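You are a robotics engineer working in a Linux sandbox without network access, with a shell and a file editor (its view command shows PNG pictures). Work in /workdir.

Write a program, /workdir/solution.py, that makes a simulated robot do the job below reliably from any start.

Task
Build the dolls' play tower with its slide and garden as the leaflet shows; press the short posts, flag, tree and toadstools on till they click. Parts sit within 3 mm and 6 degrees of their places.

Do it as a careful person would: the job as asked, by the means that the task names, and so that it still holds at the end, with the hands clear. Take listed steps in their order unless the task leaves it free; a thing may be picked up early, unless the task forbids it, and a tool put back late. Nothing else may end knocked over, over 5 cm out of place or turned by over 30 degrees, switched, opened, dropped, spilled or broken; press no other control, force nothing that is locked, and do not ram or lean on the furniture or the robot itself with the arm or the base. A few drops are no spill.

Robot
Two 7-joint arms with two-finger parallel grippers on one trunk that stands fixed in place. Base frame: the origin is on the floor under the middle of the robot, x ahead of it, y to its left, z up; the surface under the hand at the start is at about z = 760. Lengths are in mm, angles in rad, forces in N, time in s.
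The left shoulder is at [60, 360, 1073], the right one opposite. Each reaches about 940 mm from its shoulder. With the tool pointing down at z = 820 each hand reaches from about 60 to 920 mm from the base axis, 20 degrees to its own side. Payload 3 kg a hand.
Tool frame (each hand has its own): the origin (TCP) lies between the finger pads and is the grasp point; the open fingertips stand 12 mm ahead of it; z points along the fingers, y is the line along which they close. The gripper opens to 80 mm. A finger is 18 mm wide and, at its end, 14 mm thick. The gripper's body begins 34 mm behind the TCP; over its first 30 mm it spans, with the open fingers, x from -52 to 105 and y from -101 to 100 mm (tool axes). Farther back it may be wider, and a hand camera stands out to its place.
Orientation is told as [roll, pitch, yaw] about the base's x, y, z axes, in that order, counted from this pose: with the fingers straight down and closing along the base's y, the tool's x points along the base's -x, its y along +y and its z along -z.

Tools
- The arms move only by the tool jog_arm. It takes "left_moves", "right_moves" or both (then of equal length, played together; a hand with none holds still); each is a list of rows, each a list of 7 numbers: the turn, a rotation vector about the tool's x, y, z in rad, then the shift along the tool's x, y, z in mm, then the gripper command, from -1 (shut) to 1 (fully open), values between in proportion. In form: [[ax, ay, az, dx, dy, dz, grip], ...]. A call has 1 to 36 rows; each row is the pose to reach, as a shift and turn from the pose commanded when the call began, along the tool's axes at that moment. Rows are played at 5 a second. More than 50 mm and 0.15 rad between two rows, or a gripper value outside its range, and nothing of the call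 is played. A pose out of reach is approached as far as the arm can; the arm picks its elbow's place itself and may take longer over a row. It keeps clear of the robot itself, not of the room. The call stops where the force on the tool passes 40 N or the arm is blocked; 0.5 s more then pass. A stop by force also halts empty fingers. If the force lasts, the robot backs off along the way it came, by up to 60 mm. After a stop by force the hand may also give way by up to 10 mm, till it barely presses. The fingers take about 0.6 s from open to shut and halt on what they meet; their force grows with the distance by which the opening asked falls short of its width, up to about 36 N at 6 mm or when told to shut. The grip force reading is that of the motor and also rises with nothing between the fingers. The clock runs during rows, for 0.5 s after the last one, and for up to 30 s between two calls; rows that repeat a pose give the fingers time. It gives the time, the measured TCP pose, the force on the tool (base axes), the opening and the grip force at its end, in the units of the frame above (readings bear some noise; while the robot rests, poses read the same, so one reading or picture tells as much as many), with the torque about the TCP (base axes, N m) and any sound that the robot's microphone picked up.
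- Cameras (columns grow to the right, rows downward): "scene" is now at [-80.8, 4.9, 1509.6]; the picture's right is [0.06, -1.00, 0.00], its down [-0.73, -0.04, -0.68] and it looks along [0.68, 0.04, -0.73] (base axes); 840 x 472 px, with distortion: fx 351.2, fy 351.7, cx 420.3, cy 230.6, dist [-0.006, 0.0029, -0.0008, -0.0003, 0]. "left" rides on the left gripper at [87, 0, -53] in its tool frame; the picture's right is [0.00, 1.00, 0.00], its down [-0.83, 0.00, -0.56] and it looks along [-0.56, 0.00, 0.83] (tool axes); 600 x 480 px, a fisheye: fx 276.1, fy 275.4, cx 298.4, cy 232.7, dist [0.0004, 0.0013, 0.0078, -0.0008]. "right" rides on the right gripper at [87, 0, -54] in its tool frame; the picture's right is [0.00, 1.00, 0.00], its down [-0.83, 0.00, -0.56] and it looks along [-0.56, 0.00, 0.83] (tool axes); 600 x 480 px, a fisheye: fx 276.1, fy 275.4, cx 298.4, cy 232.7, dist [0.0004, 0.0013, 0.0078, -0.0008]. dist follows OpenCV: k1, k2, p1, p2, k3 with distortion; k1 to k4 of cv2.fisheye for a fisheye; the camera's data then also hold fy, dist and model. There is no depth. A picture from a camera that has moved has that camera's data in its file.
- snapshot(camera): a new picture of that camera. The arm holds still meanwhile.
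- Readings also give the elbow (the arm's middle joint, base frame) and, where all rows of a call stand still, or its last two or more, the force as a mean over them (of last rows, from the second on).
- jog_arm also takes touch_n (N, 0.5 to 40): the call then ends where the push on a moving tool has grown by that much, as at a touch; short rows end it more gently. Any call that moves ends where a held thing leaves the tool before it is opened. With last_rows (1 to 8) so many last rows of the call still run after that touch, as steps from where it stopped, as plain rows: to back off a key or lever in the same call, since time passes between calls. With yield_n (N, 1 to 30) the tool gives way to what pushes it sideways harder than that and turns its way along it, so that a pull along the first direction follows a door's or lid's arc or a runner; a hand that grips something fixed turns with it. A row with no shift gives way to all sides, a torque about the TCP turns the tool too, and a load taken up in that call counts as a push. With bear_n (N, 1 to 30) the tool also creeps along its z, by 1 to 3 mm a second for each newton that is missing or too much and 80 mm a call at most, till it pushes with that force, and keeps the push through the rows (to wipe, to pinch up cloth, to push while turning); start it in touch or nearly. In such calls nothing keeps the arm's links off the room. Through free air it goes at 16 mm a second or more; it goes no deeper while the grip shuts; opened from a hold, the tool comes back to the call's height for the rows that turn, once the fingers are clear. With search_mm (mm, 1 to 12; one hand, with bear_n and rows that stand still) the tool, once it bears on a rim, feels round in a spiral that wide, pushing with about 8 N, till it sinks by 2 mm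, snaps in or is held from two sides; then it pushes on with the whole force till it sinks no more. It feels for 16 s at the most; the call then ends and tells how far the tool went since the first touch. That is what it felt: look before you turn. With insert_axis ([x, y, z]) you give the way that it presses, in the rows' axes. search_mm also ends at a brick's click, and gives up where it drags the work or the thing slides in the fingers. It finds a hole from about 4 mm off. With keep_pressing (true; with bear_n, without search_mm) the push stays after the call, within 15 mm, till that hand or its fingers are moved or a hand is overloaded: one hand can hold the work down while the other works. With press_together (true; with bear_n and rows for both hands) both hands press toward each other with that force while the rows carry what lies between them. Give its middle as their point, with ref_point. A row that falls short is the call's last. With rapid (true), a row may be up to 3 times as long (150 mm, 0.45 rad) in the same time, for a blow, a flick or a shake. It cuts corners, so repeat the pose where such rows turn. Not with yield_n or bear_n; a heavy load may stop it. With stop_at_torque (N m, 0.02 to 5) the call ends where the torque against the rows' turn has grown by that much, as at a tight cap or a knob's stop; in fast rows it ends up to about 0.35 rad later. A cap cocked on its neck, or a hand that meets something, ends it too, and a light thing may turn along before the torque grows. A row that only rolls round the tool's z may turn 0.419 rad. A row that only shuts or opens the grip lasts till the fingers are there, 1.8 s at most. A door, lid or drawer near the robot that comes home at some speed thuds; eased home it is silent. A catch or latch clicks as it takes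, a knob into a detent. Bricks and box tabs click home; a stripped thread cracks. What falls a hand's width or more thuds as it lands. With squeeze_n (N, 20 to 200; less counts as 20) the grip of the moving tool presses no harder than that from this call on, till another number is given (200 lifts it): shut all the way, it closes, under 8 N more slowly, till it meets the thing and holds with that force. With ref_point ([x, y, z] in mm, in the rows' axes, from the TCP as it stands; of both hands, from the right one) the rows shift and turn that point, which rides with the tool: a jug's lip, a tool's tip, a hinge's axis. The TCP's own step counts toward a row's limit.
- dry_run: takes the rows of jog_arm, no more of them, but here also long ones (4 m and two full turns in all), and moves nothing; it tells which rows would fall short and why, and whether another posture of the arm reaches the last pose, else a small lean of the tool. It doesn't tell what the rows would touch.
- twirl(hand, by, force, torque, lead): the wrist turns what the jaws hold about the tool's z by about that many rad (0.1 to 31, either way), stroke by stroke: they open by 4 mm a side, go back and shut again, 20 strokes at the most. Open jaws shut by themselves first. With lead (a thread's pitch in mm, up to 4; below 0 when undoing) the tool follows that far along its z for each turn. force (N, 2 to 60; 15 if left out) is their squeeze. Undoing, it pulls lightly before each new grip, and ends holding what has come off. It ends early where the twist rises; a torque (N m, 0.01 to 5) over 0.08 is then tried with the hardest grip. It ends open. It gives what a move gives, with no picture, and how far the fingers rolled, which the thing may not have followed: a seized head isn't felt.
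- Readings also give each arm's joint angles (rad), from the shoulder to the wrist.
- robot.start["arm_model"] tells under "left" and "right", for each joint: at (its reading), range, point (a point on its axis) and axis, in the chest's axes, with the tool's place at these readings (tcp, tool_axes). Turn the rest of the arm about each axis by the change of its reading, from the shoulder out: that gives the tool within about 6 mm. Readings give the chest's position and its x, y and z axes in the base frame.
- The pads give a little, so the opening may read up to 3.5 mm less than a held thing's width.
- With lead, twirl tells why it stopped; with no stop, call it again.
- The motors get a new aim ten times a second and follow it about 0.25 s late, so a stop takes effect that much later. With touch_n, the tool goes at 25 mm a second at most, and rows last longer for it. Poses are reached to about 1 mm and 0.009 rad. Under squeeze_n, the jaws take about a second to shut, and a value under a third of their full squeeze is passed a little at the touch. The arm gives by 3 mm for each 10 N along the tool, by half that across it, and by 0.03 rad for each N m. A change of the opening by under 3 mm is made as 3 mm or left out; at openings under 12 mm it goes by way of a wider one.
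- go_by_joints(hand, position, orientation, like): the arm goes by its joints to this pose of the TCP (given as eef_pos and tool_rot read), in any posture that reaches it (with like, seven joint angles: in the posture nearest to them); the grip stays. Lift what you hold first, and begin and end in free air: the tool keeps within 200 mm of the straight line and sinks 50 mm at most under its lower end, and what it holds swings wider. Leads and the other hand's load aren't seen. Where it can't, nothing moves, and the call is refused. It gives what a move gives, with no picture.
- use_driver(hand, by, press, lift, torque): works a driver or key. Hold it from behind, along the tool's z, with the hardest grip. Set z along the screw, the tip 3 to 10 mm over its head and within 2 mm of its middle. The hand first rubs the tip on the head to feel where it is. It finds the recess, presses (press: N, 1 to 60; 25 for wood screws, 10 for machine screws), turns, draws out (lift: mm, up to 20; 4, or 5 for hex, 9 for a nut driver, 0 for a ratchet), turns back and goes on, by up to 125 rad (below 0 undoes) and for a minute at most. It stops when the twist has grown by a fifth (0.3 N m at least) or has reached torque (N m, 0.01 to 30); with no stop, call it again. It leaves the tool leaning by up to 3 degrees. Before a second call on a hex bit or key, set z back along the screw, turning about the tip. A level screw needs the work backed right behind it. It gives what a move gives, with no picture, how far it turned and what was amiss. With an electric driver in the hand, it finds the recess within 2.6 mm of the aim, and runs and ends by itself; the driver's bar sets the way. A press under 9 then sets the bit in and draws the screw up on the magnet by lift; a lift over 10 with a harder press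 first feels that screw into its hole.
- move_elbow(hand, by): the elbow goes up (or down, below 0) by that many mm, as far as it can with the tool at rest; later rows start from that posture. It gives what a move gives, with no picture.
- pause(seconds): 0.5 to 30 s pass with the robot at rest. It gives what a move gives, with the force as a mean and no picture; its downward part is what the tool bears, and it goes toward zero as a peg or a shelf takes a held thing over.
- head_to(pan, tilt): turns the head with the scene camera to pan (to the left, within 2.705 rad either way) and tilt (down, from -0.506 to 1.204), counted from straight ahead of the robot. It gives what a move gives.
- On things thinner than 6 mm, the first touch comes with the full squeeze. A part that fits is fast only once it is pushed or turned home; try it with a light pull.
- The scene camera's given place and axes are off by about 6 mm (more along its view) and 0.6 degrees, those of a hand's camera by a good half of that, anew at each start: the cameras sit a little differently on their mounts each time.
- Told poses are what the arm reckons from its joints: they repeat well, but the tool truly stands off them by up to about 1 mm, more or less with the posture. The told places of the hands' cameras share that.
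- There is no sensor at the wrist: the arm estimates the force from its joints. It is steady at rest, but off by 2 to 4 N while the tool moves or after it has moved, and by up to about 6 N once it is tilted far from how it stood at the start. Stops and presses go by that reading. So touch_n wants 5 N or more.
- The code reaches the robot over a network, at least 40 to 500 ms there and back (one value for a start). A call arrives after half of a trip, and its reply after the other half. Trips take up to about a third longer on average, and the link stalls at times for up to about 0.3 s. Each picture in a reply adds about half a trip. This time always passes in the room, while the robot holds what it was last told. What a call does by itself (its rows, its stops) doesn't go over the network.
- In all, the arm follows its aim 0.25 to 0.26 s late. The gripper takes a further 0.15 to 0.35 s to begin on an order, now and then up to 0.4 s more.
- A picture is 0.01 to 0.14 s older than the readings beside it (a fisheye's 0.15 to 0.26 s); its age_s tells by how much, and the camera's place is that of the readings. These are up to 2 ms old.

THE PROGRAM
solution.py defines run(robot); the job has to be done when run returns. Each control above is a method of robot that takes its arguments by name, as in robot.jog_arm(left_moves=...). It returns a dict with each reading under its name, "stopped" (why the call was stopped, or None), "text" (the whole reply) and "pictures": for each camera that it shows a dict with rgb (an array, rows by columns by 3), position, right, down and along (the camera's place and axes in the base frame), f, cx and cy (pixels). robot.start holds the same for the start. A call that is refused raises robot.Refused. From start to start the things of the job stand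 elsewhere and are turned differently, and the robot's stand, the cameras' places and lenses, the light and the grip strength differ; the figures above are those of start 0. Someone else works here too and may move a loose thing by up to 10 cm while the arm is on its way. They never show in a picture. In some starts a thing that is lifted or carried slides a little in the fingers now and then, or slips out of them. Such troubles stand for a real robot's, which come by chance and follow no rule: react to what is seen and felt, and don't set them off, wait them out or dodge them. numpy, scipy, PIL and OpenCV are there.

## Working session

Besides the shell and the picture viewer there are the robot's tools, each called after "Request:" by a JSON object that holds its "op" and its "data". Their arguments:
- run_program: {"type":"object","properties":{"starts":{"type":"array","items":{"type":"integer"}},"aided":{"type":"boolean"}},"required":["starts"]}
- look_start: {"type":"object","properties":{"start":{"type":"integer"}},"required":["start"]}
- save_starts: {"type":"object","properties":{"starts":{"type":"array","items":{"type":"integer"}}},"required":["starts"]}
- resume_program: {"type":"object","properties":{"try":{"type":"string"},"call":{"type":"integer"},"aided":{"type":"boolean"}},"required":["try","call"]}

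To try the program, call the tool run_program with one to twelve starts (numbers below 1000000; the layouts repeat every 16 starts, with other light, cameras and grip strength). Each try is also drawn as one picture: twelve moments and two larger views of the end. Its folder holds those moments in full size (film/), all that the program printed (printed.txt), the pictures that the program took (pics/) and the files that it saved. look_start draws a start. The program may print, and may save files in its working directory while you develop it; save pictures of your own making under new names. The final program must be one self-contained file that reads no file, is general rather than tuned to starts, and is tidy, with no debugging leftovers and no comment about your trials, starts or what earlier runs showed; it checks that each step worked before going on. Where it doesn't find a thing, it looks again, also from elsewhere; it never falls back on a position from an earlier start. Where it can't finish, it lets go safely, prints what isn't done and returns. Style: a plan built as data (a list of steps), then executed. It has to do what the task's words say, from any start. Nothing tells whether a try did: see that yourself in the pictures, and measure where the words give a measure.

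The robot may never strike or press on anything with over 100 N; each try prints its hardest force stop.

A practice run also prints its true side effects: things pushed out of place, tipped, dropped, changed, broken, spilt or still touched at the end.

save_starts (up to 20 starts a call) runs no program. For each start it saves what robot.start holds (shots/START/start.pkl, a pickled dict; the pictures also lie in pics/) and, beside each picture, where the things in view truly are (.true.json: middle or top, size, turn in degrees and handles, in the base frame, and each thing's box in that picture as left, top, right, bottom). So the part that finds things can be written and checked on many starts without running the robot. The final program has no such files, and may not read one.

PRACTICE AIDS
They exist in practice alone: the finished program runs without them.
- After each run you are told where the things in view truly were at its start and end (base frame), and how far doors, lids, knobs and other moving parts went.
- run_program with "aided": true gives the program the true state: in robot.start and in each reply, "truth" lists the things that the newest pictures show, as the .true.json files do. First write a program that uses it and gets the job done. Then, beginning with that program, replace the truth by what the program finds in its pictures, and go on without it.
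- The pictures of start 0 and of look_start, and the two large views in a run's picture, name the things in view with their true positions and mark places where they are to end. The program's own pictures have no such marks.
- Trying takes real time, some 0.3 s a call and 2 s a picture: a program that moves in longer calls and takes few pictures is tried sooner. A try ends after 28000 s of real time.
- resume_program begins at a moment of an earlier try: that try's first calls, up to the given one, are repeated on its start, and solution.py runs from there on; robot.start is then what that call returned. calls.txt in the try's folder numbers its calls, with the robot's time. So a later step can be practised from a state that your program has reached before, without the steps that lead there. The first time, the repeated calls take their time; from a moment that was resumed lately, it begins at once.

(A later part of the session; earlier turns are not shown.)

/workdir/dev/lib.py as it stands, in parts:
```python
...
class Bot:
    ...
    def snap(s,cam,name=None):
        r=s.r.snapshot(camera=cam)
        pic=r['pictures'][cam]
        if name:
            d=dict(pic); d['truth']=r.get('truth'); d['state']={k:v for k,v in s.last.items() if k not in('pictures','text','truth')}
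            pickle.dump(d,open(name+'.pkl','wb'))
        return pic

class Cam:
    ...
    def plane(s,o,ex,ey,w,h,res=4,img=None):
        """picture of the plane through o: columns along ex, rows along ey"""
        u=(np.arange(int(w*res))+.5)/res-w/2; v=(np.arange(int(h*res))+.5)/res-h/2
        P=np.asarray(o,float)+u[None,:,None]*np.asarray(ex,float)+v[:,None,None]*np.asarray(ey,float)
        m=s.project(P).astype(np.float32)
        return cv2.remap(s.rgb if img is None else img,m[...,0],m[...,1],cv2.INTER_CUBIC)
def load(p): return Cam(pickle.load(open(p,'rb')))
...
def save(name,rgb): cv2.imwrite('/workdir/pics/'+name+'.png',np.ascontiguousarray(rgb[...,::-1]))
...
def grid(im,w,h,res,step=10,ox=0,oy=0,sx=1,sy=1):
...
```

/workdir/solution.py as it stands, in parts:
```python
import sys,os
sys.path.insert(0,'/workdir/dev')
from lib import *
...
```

View /workdir/pics/v.png

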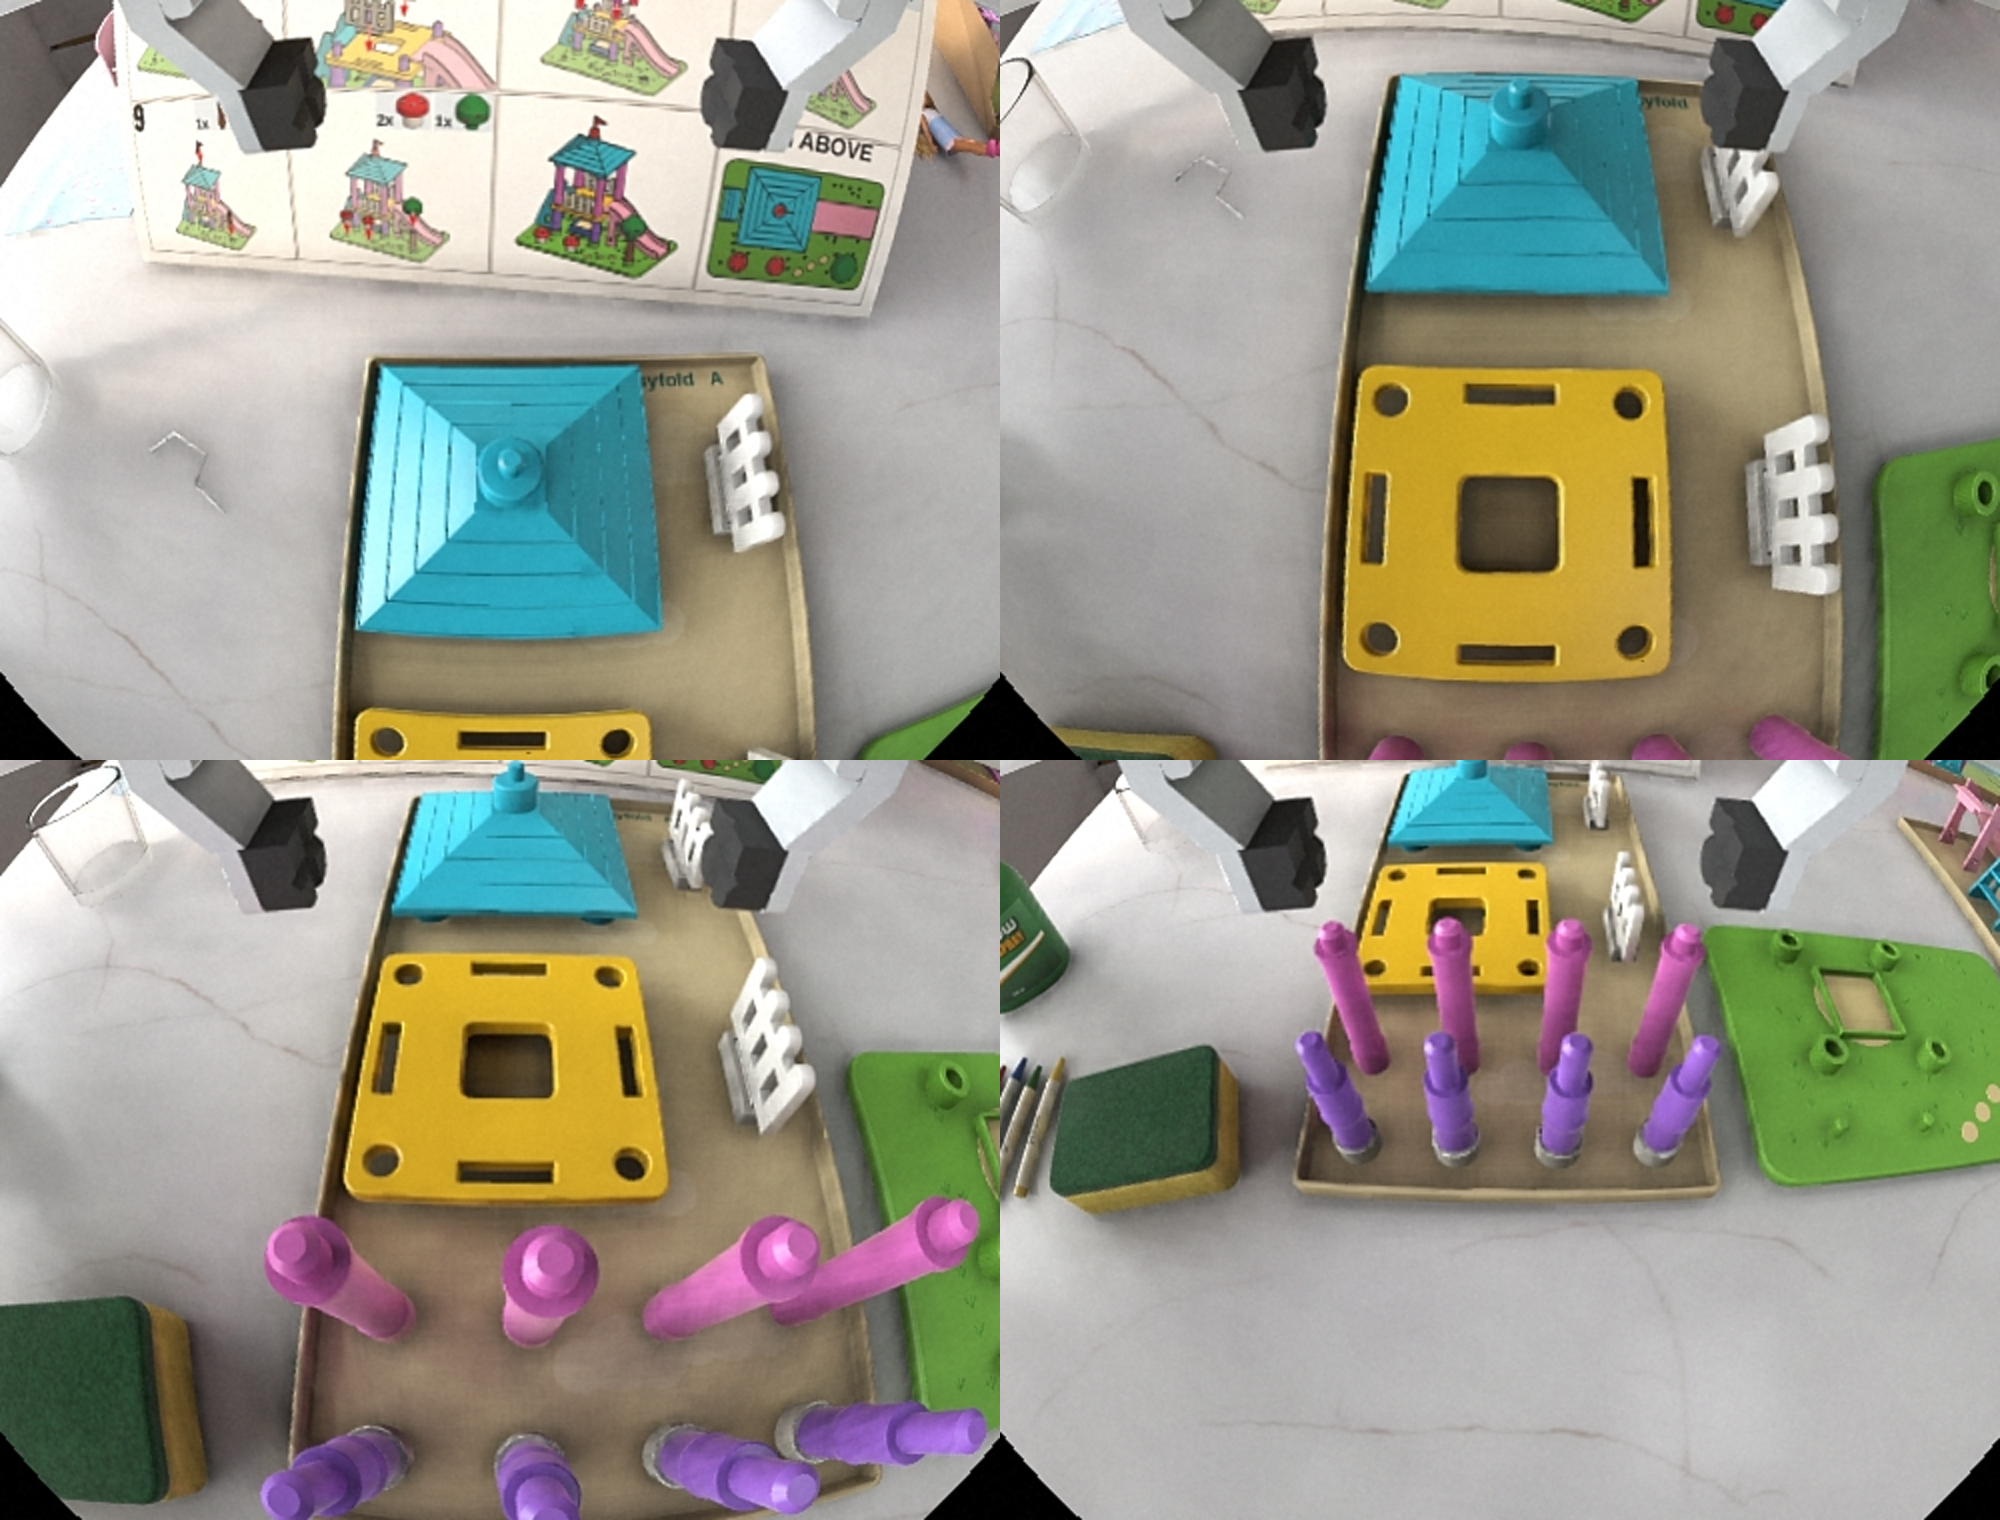

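View /workdir/pics/v1.png

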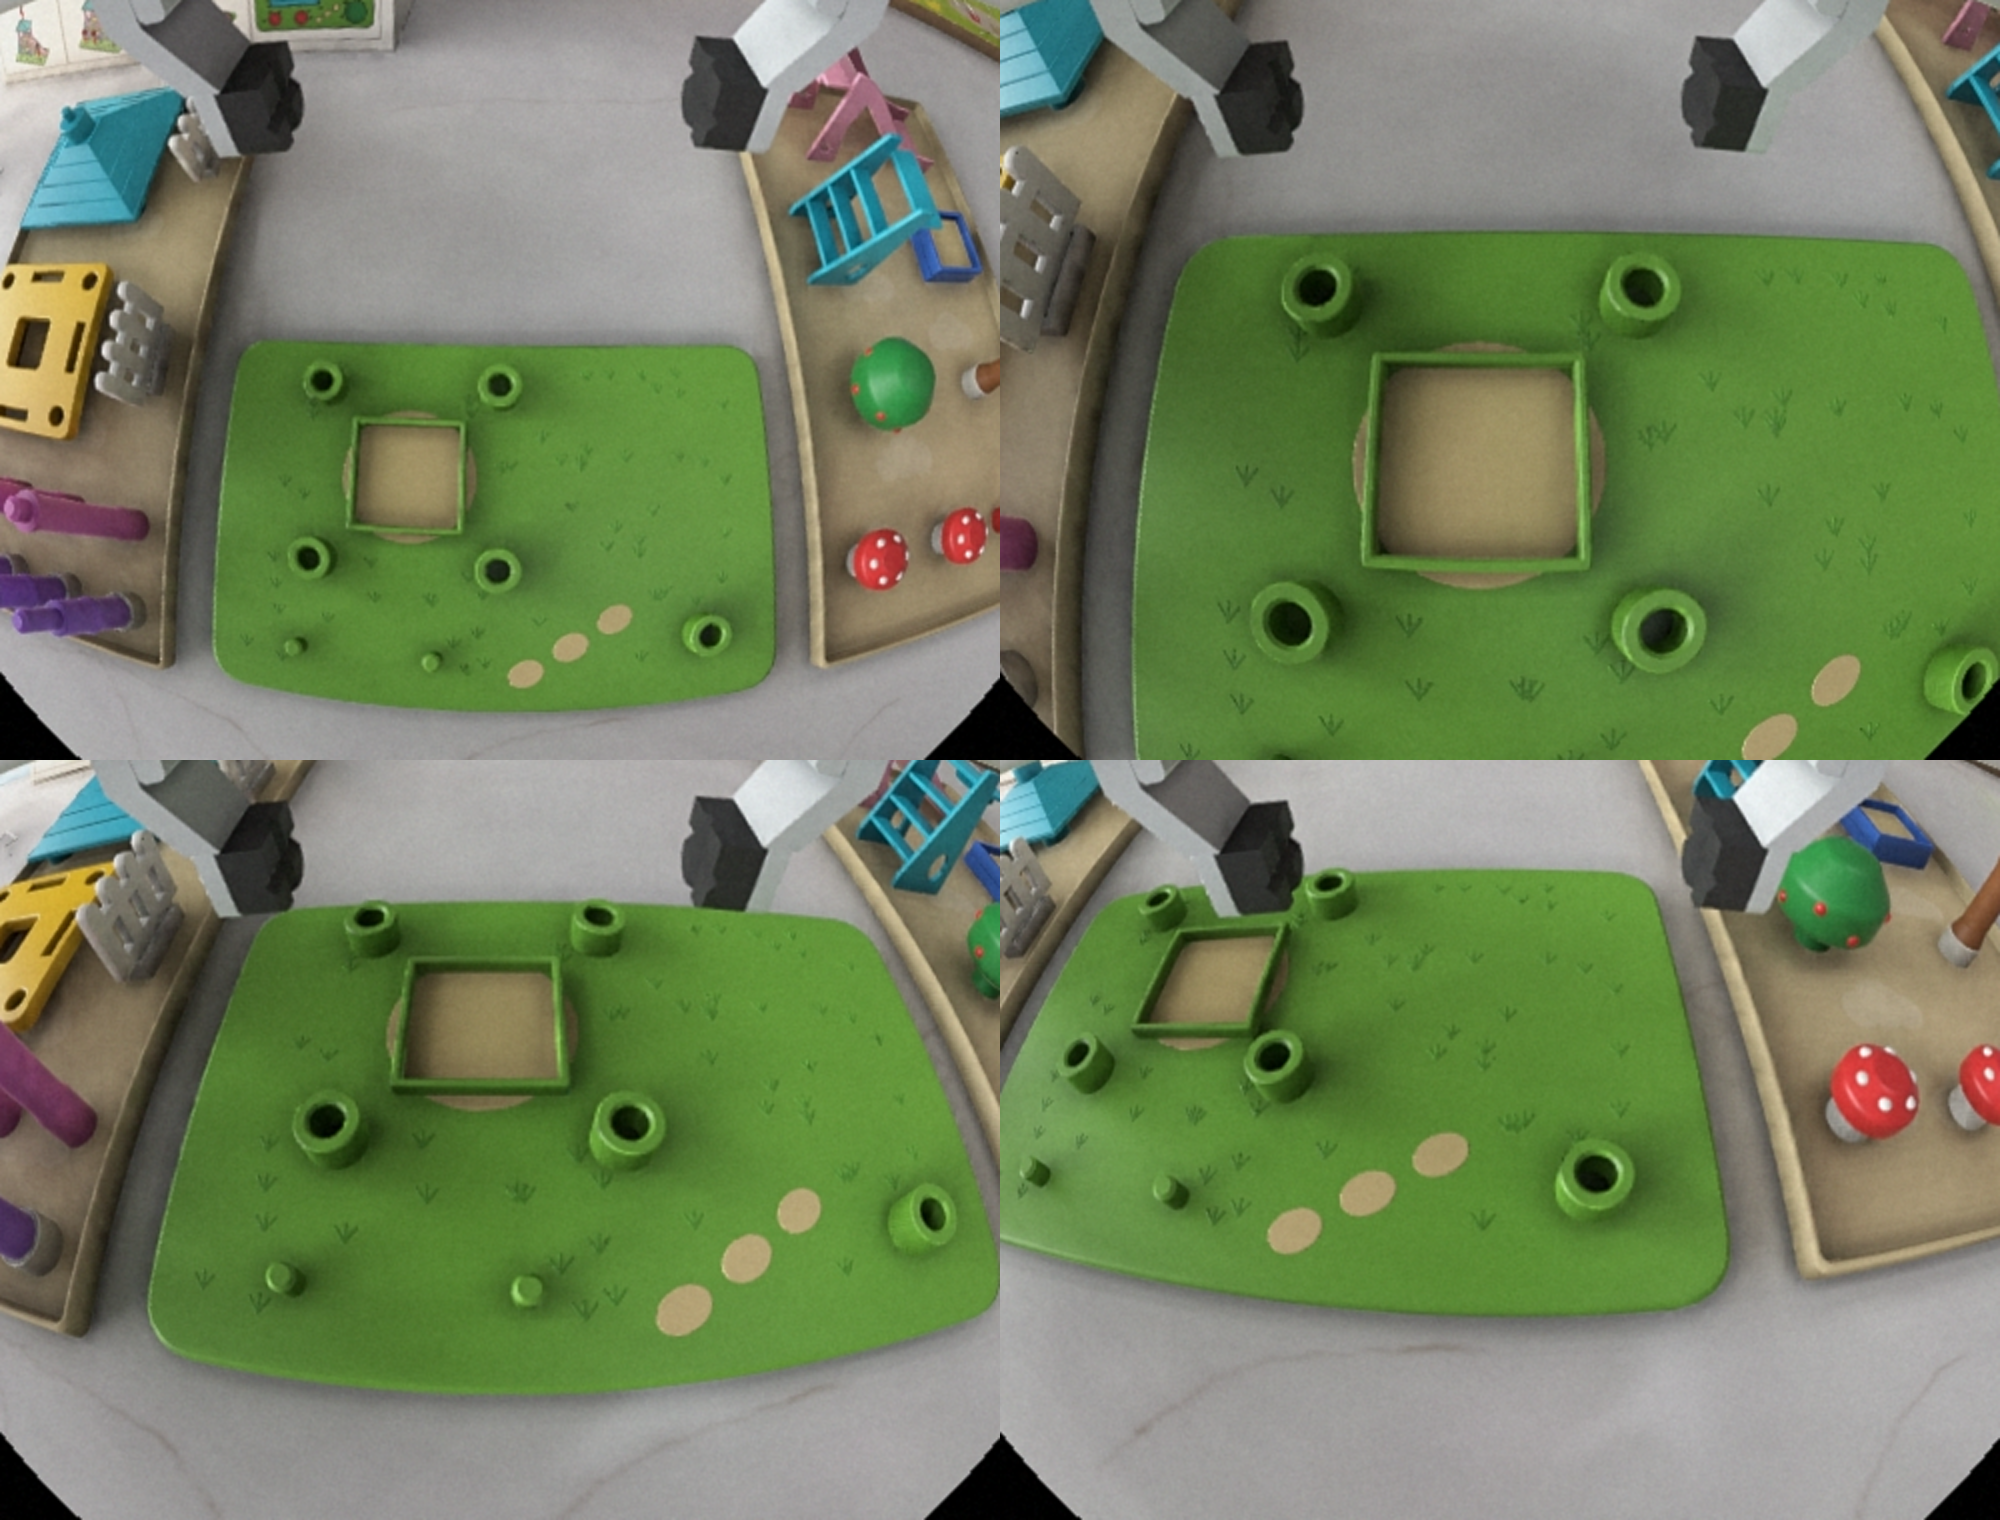

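View /workdir/pics/v2.png

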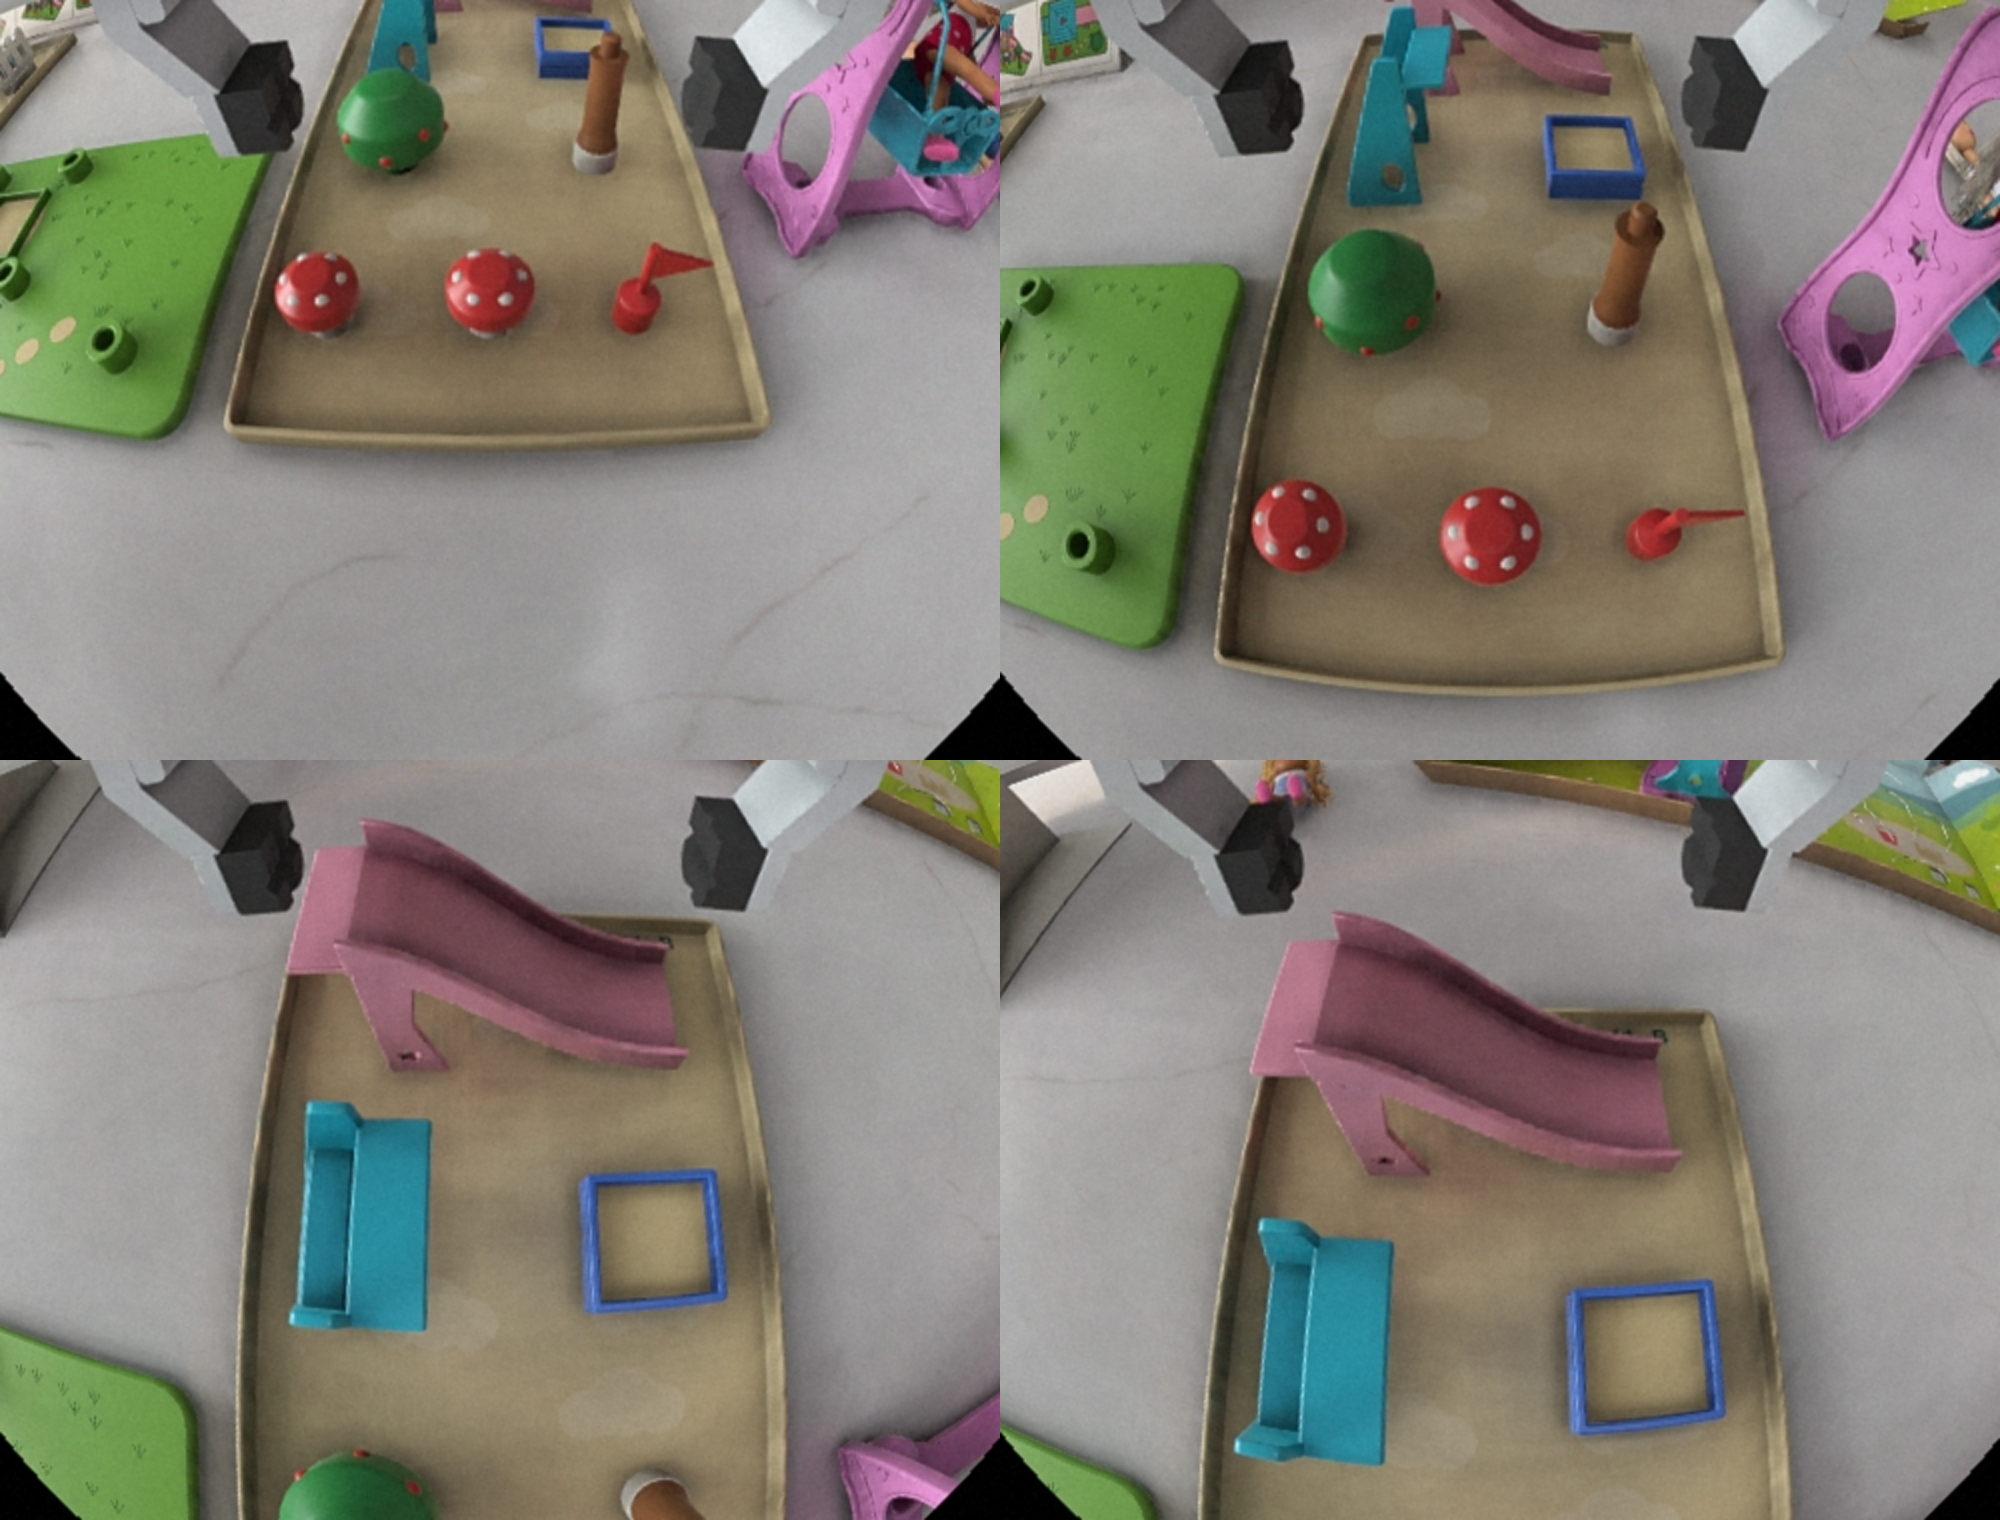

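```bash
cd /workdir
python3 - <<'EOF'
import sys; sys.path.insert(0,'dev')
from lib import *
from scipy.optimize import least_squares
D='runs/004_start6/'
a=np.radians(-91); ex=np.array([np.cos(a),np.sin(a),0]); ey=np.array([-np.sin(a),np.cos(a),0])
c=load(D+'plate0.pkl')
im=c.plane([613,36,766],ex,-ey,280,190,5)
save('v',grid(im,280,190,5,10,0,0,1,-1))
EOF
```

```text
(no output)
```

View /workdir/pics/v.png

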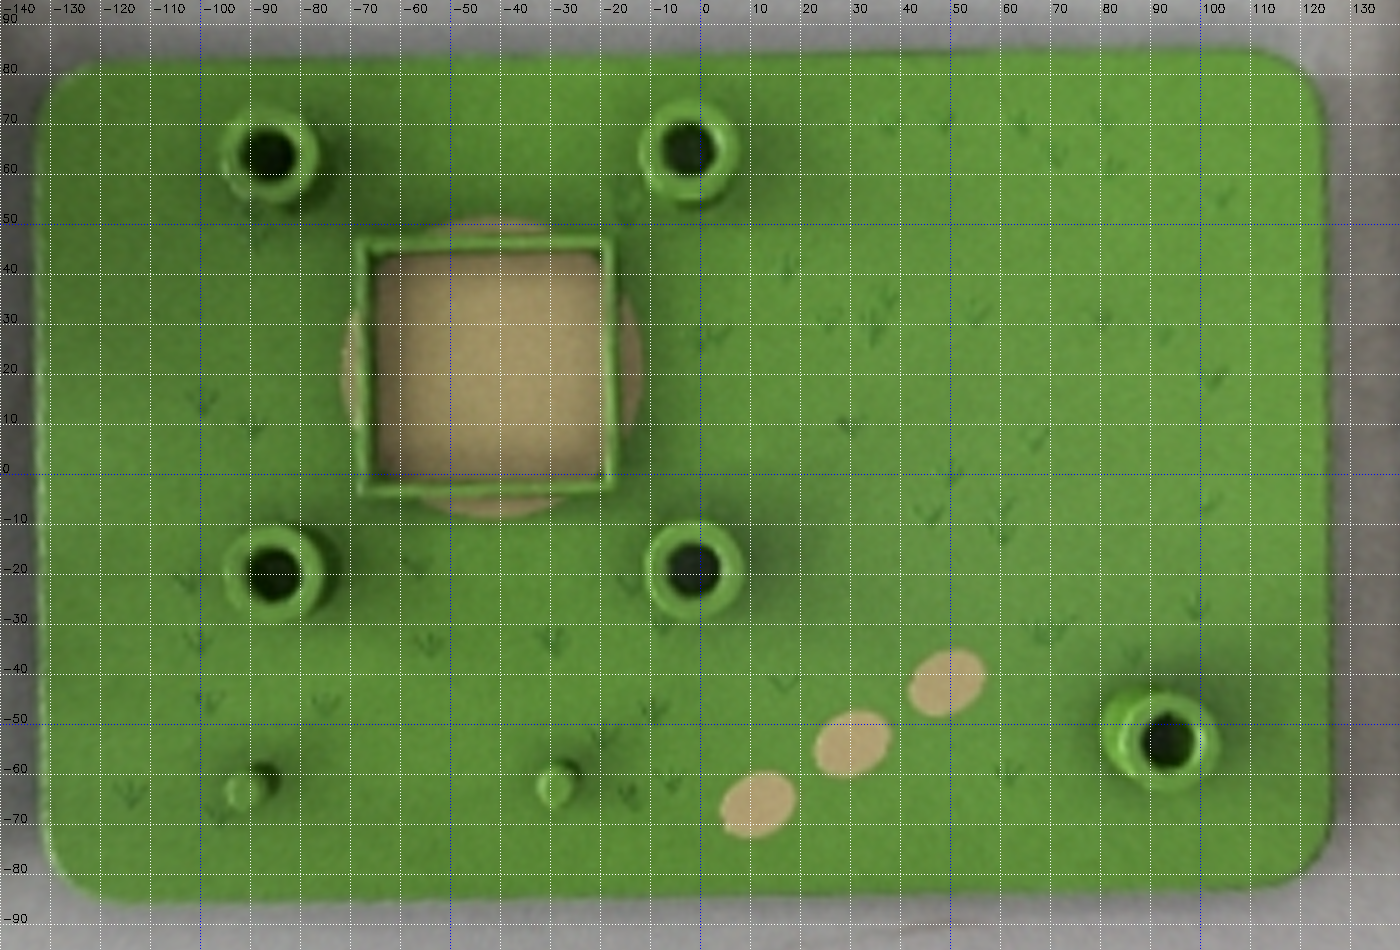

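```bash
cd /workdir; cat > dev/colstat.py <<'EOF'
import sys; sys.path.insert(0,'/workdir/dev')
from lib import *
import json
# colour samples of the parts in the start pictures
def truth(s):
    T={}
    for c in ['scene','left','right']:
        for t in json.load(open(f'/workdir/shots/{s}/pics/000_{c}.true.json'))['things']:
            T[(t['name'],tuple(t['centre']))]=t
    o={}
    for t in T.values(): o.setdefault(t['name'],[]).append(t)
    return o
if __name__=='__main__':
    import matplotlib; matplotlib.use('Agg'); import matplotlib.pyplot as plt
    fig,ax=plt.subplots(4,4,figsize=(16,12))
    for s in range(16):
        d=pickle.load(open(f'/workdir/shots/{s}/start.pkl','rb')); T=truth(s)
        px=[]
        for h,key,off in(('left','tower deck',(0,-25)),('right','toy sandpit',(-40,45))):
            c=Cam(d['pictures'][h]); o=np.array(T[key][0]['centre'])+[off[0],off[1],0]
            im=c.plane(o+[10,0,10],[0,1,0],[1,0,0],300,440,0.7).reshape(-1,3).astype(float)
            w=c.rgb[440:470,250:350].reshape(-1,3).mean(0)
            px.append(im*w.mean()/w); print(s,h,w.round())
        px=np.vstack(px).clip(0,255); hsv=cv2.cvtColor((px[None]/255).astype(np.float32),cv2.COLOR_RGB2HSV)[0]
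        ok=hsv[:,2]>.15
        a=ax[s//4,s%4]; a.scatter(hsv[ok,0],hsv[ok,1],c=px[ok]/255,s=1); a.set_xticks(range(0,361,30)); a.grid()
    plt.tight_layout(); plt.savefig('/workdir/pics/v.png',dpi=100)
EOF
python3 dev/colstat.py | paste - - - -
```

```text
Traceback (most recent call last):
  File "/workdir/dev/colstat.py", line 14, in <module>
    import matplotlib; matplotlib.use('Agg'); import matplotlib.pyplot as plt
    ^^^^^^^^^^^^^^^^^
ModuleNotFoundError: No module named 'matplotlib'
```

```bash
cd /workdir; pip list 2>/dev/null; which gcc g++ cc; python3 - <<'EOF'
import sys; sys.path.insert(0,'/workdir/dev')
from lib import *
from colstat import truth
tiles=[]
for s in range(16):
    d=pickle.load(open(f'/workdir/shots/{s}/start.pkl','rb')); T=truth(s)
    px=[]
    for h,key,off in(('left','tower deck',(0,-25)),('right','toy sandpit',(-40,45))):
        c=Cam(d['pictures'][h]); o=np.array(T[key][0]['centre'])+[off[0],off[1],0]
        im=c.plane(o+[10,0,10],[0,1,0],[1,0,0],300,440,0.9).reshape(-1,3).astype(float)
        w=c.rgb[440:470,250:350].reshape(-1,3).mean(0)
        px.append(im*w.mean()/w); print(s,h,w.round(),end=' | ')
    print()
    px=np.vstack(px).clip(0,255); hsv=cv2.cvtColor((px[None]/255).astype(np.float32),cv2.COLOR_RGB2HSV)[0]
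    ok=hsv[:,2]>.15
    t=np.full((260,380,3),255,np.uint8)
    t[:,10:371:30]=200; t[5:256:50]=200
    t[(255-hsv[ok,1]*250).astype(int),(10+hsv[ok,0]).astype(int)]=px[ok]
    tiles.append(t)
save('v',np.vstack([np.hstack(tiles[i*4:i*4+4]) for i in range(4)]))
EOF
```

```text
0 left [177. 170. 162.] | 0 right [186. 173. 160.] | 
1 left [161. 148. 142.] | 1 right [140. 130. 125.] | 
2 left [168. 161. 156.] | 2 right [149. 145. 144.] | 
3 left [170. 169. 158.] | 3 right [159. 153. 140.] | 
4 left [167. 168. 175.] | 4 right [144. 145. 153.] | 
5 left [131. 123. 114.] | 5 right [139. 130. 122.] | 
6 left [174. 174. 175.] | 6 right [143. 142. 143.] | 
7 left [179. 184. 187.] | 7 right [176. 183. 191.] | 
8 left [188. 185. 179.] | 8 right [166. 161. 157.] | 
9 left [210. 211. 206.] | 9 right [176. 157. 147.] | 
10 left [172. 163. 157.] | 10 right [195. 183. 175.] | 
11 left [165. 150. 134.] | 11 right [148. 136. 127.] | 
12 left [165. 154. 142.] | 12 right [171. 169. 159.] | 
13 left [165. 174. 179.] | 13 right [175. 156. 145.] | 
14 left [139. 144. 147.] | 14 right [140. 139. 138.] | 
15 left [188. 165. 143.] | 15 right [160. 148. 135.] | which: no gcc in (/usr/local/sbin:/usr/local/bin:/usr/sbin:/usr/bin:/sbin:/bin)
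which: no g++ in (/usr/local/sbin:/usr/local/bin:/usr/sbin:/usr/bin:/sbin:/bin)
which: no cc in (/usr/local/sbin:/usr/local/bin:/usr/sbin:/usr/bin:/sbin:/bin)
```

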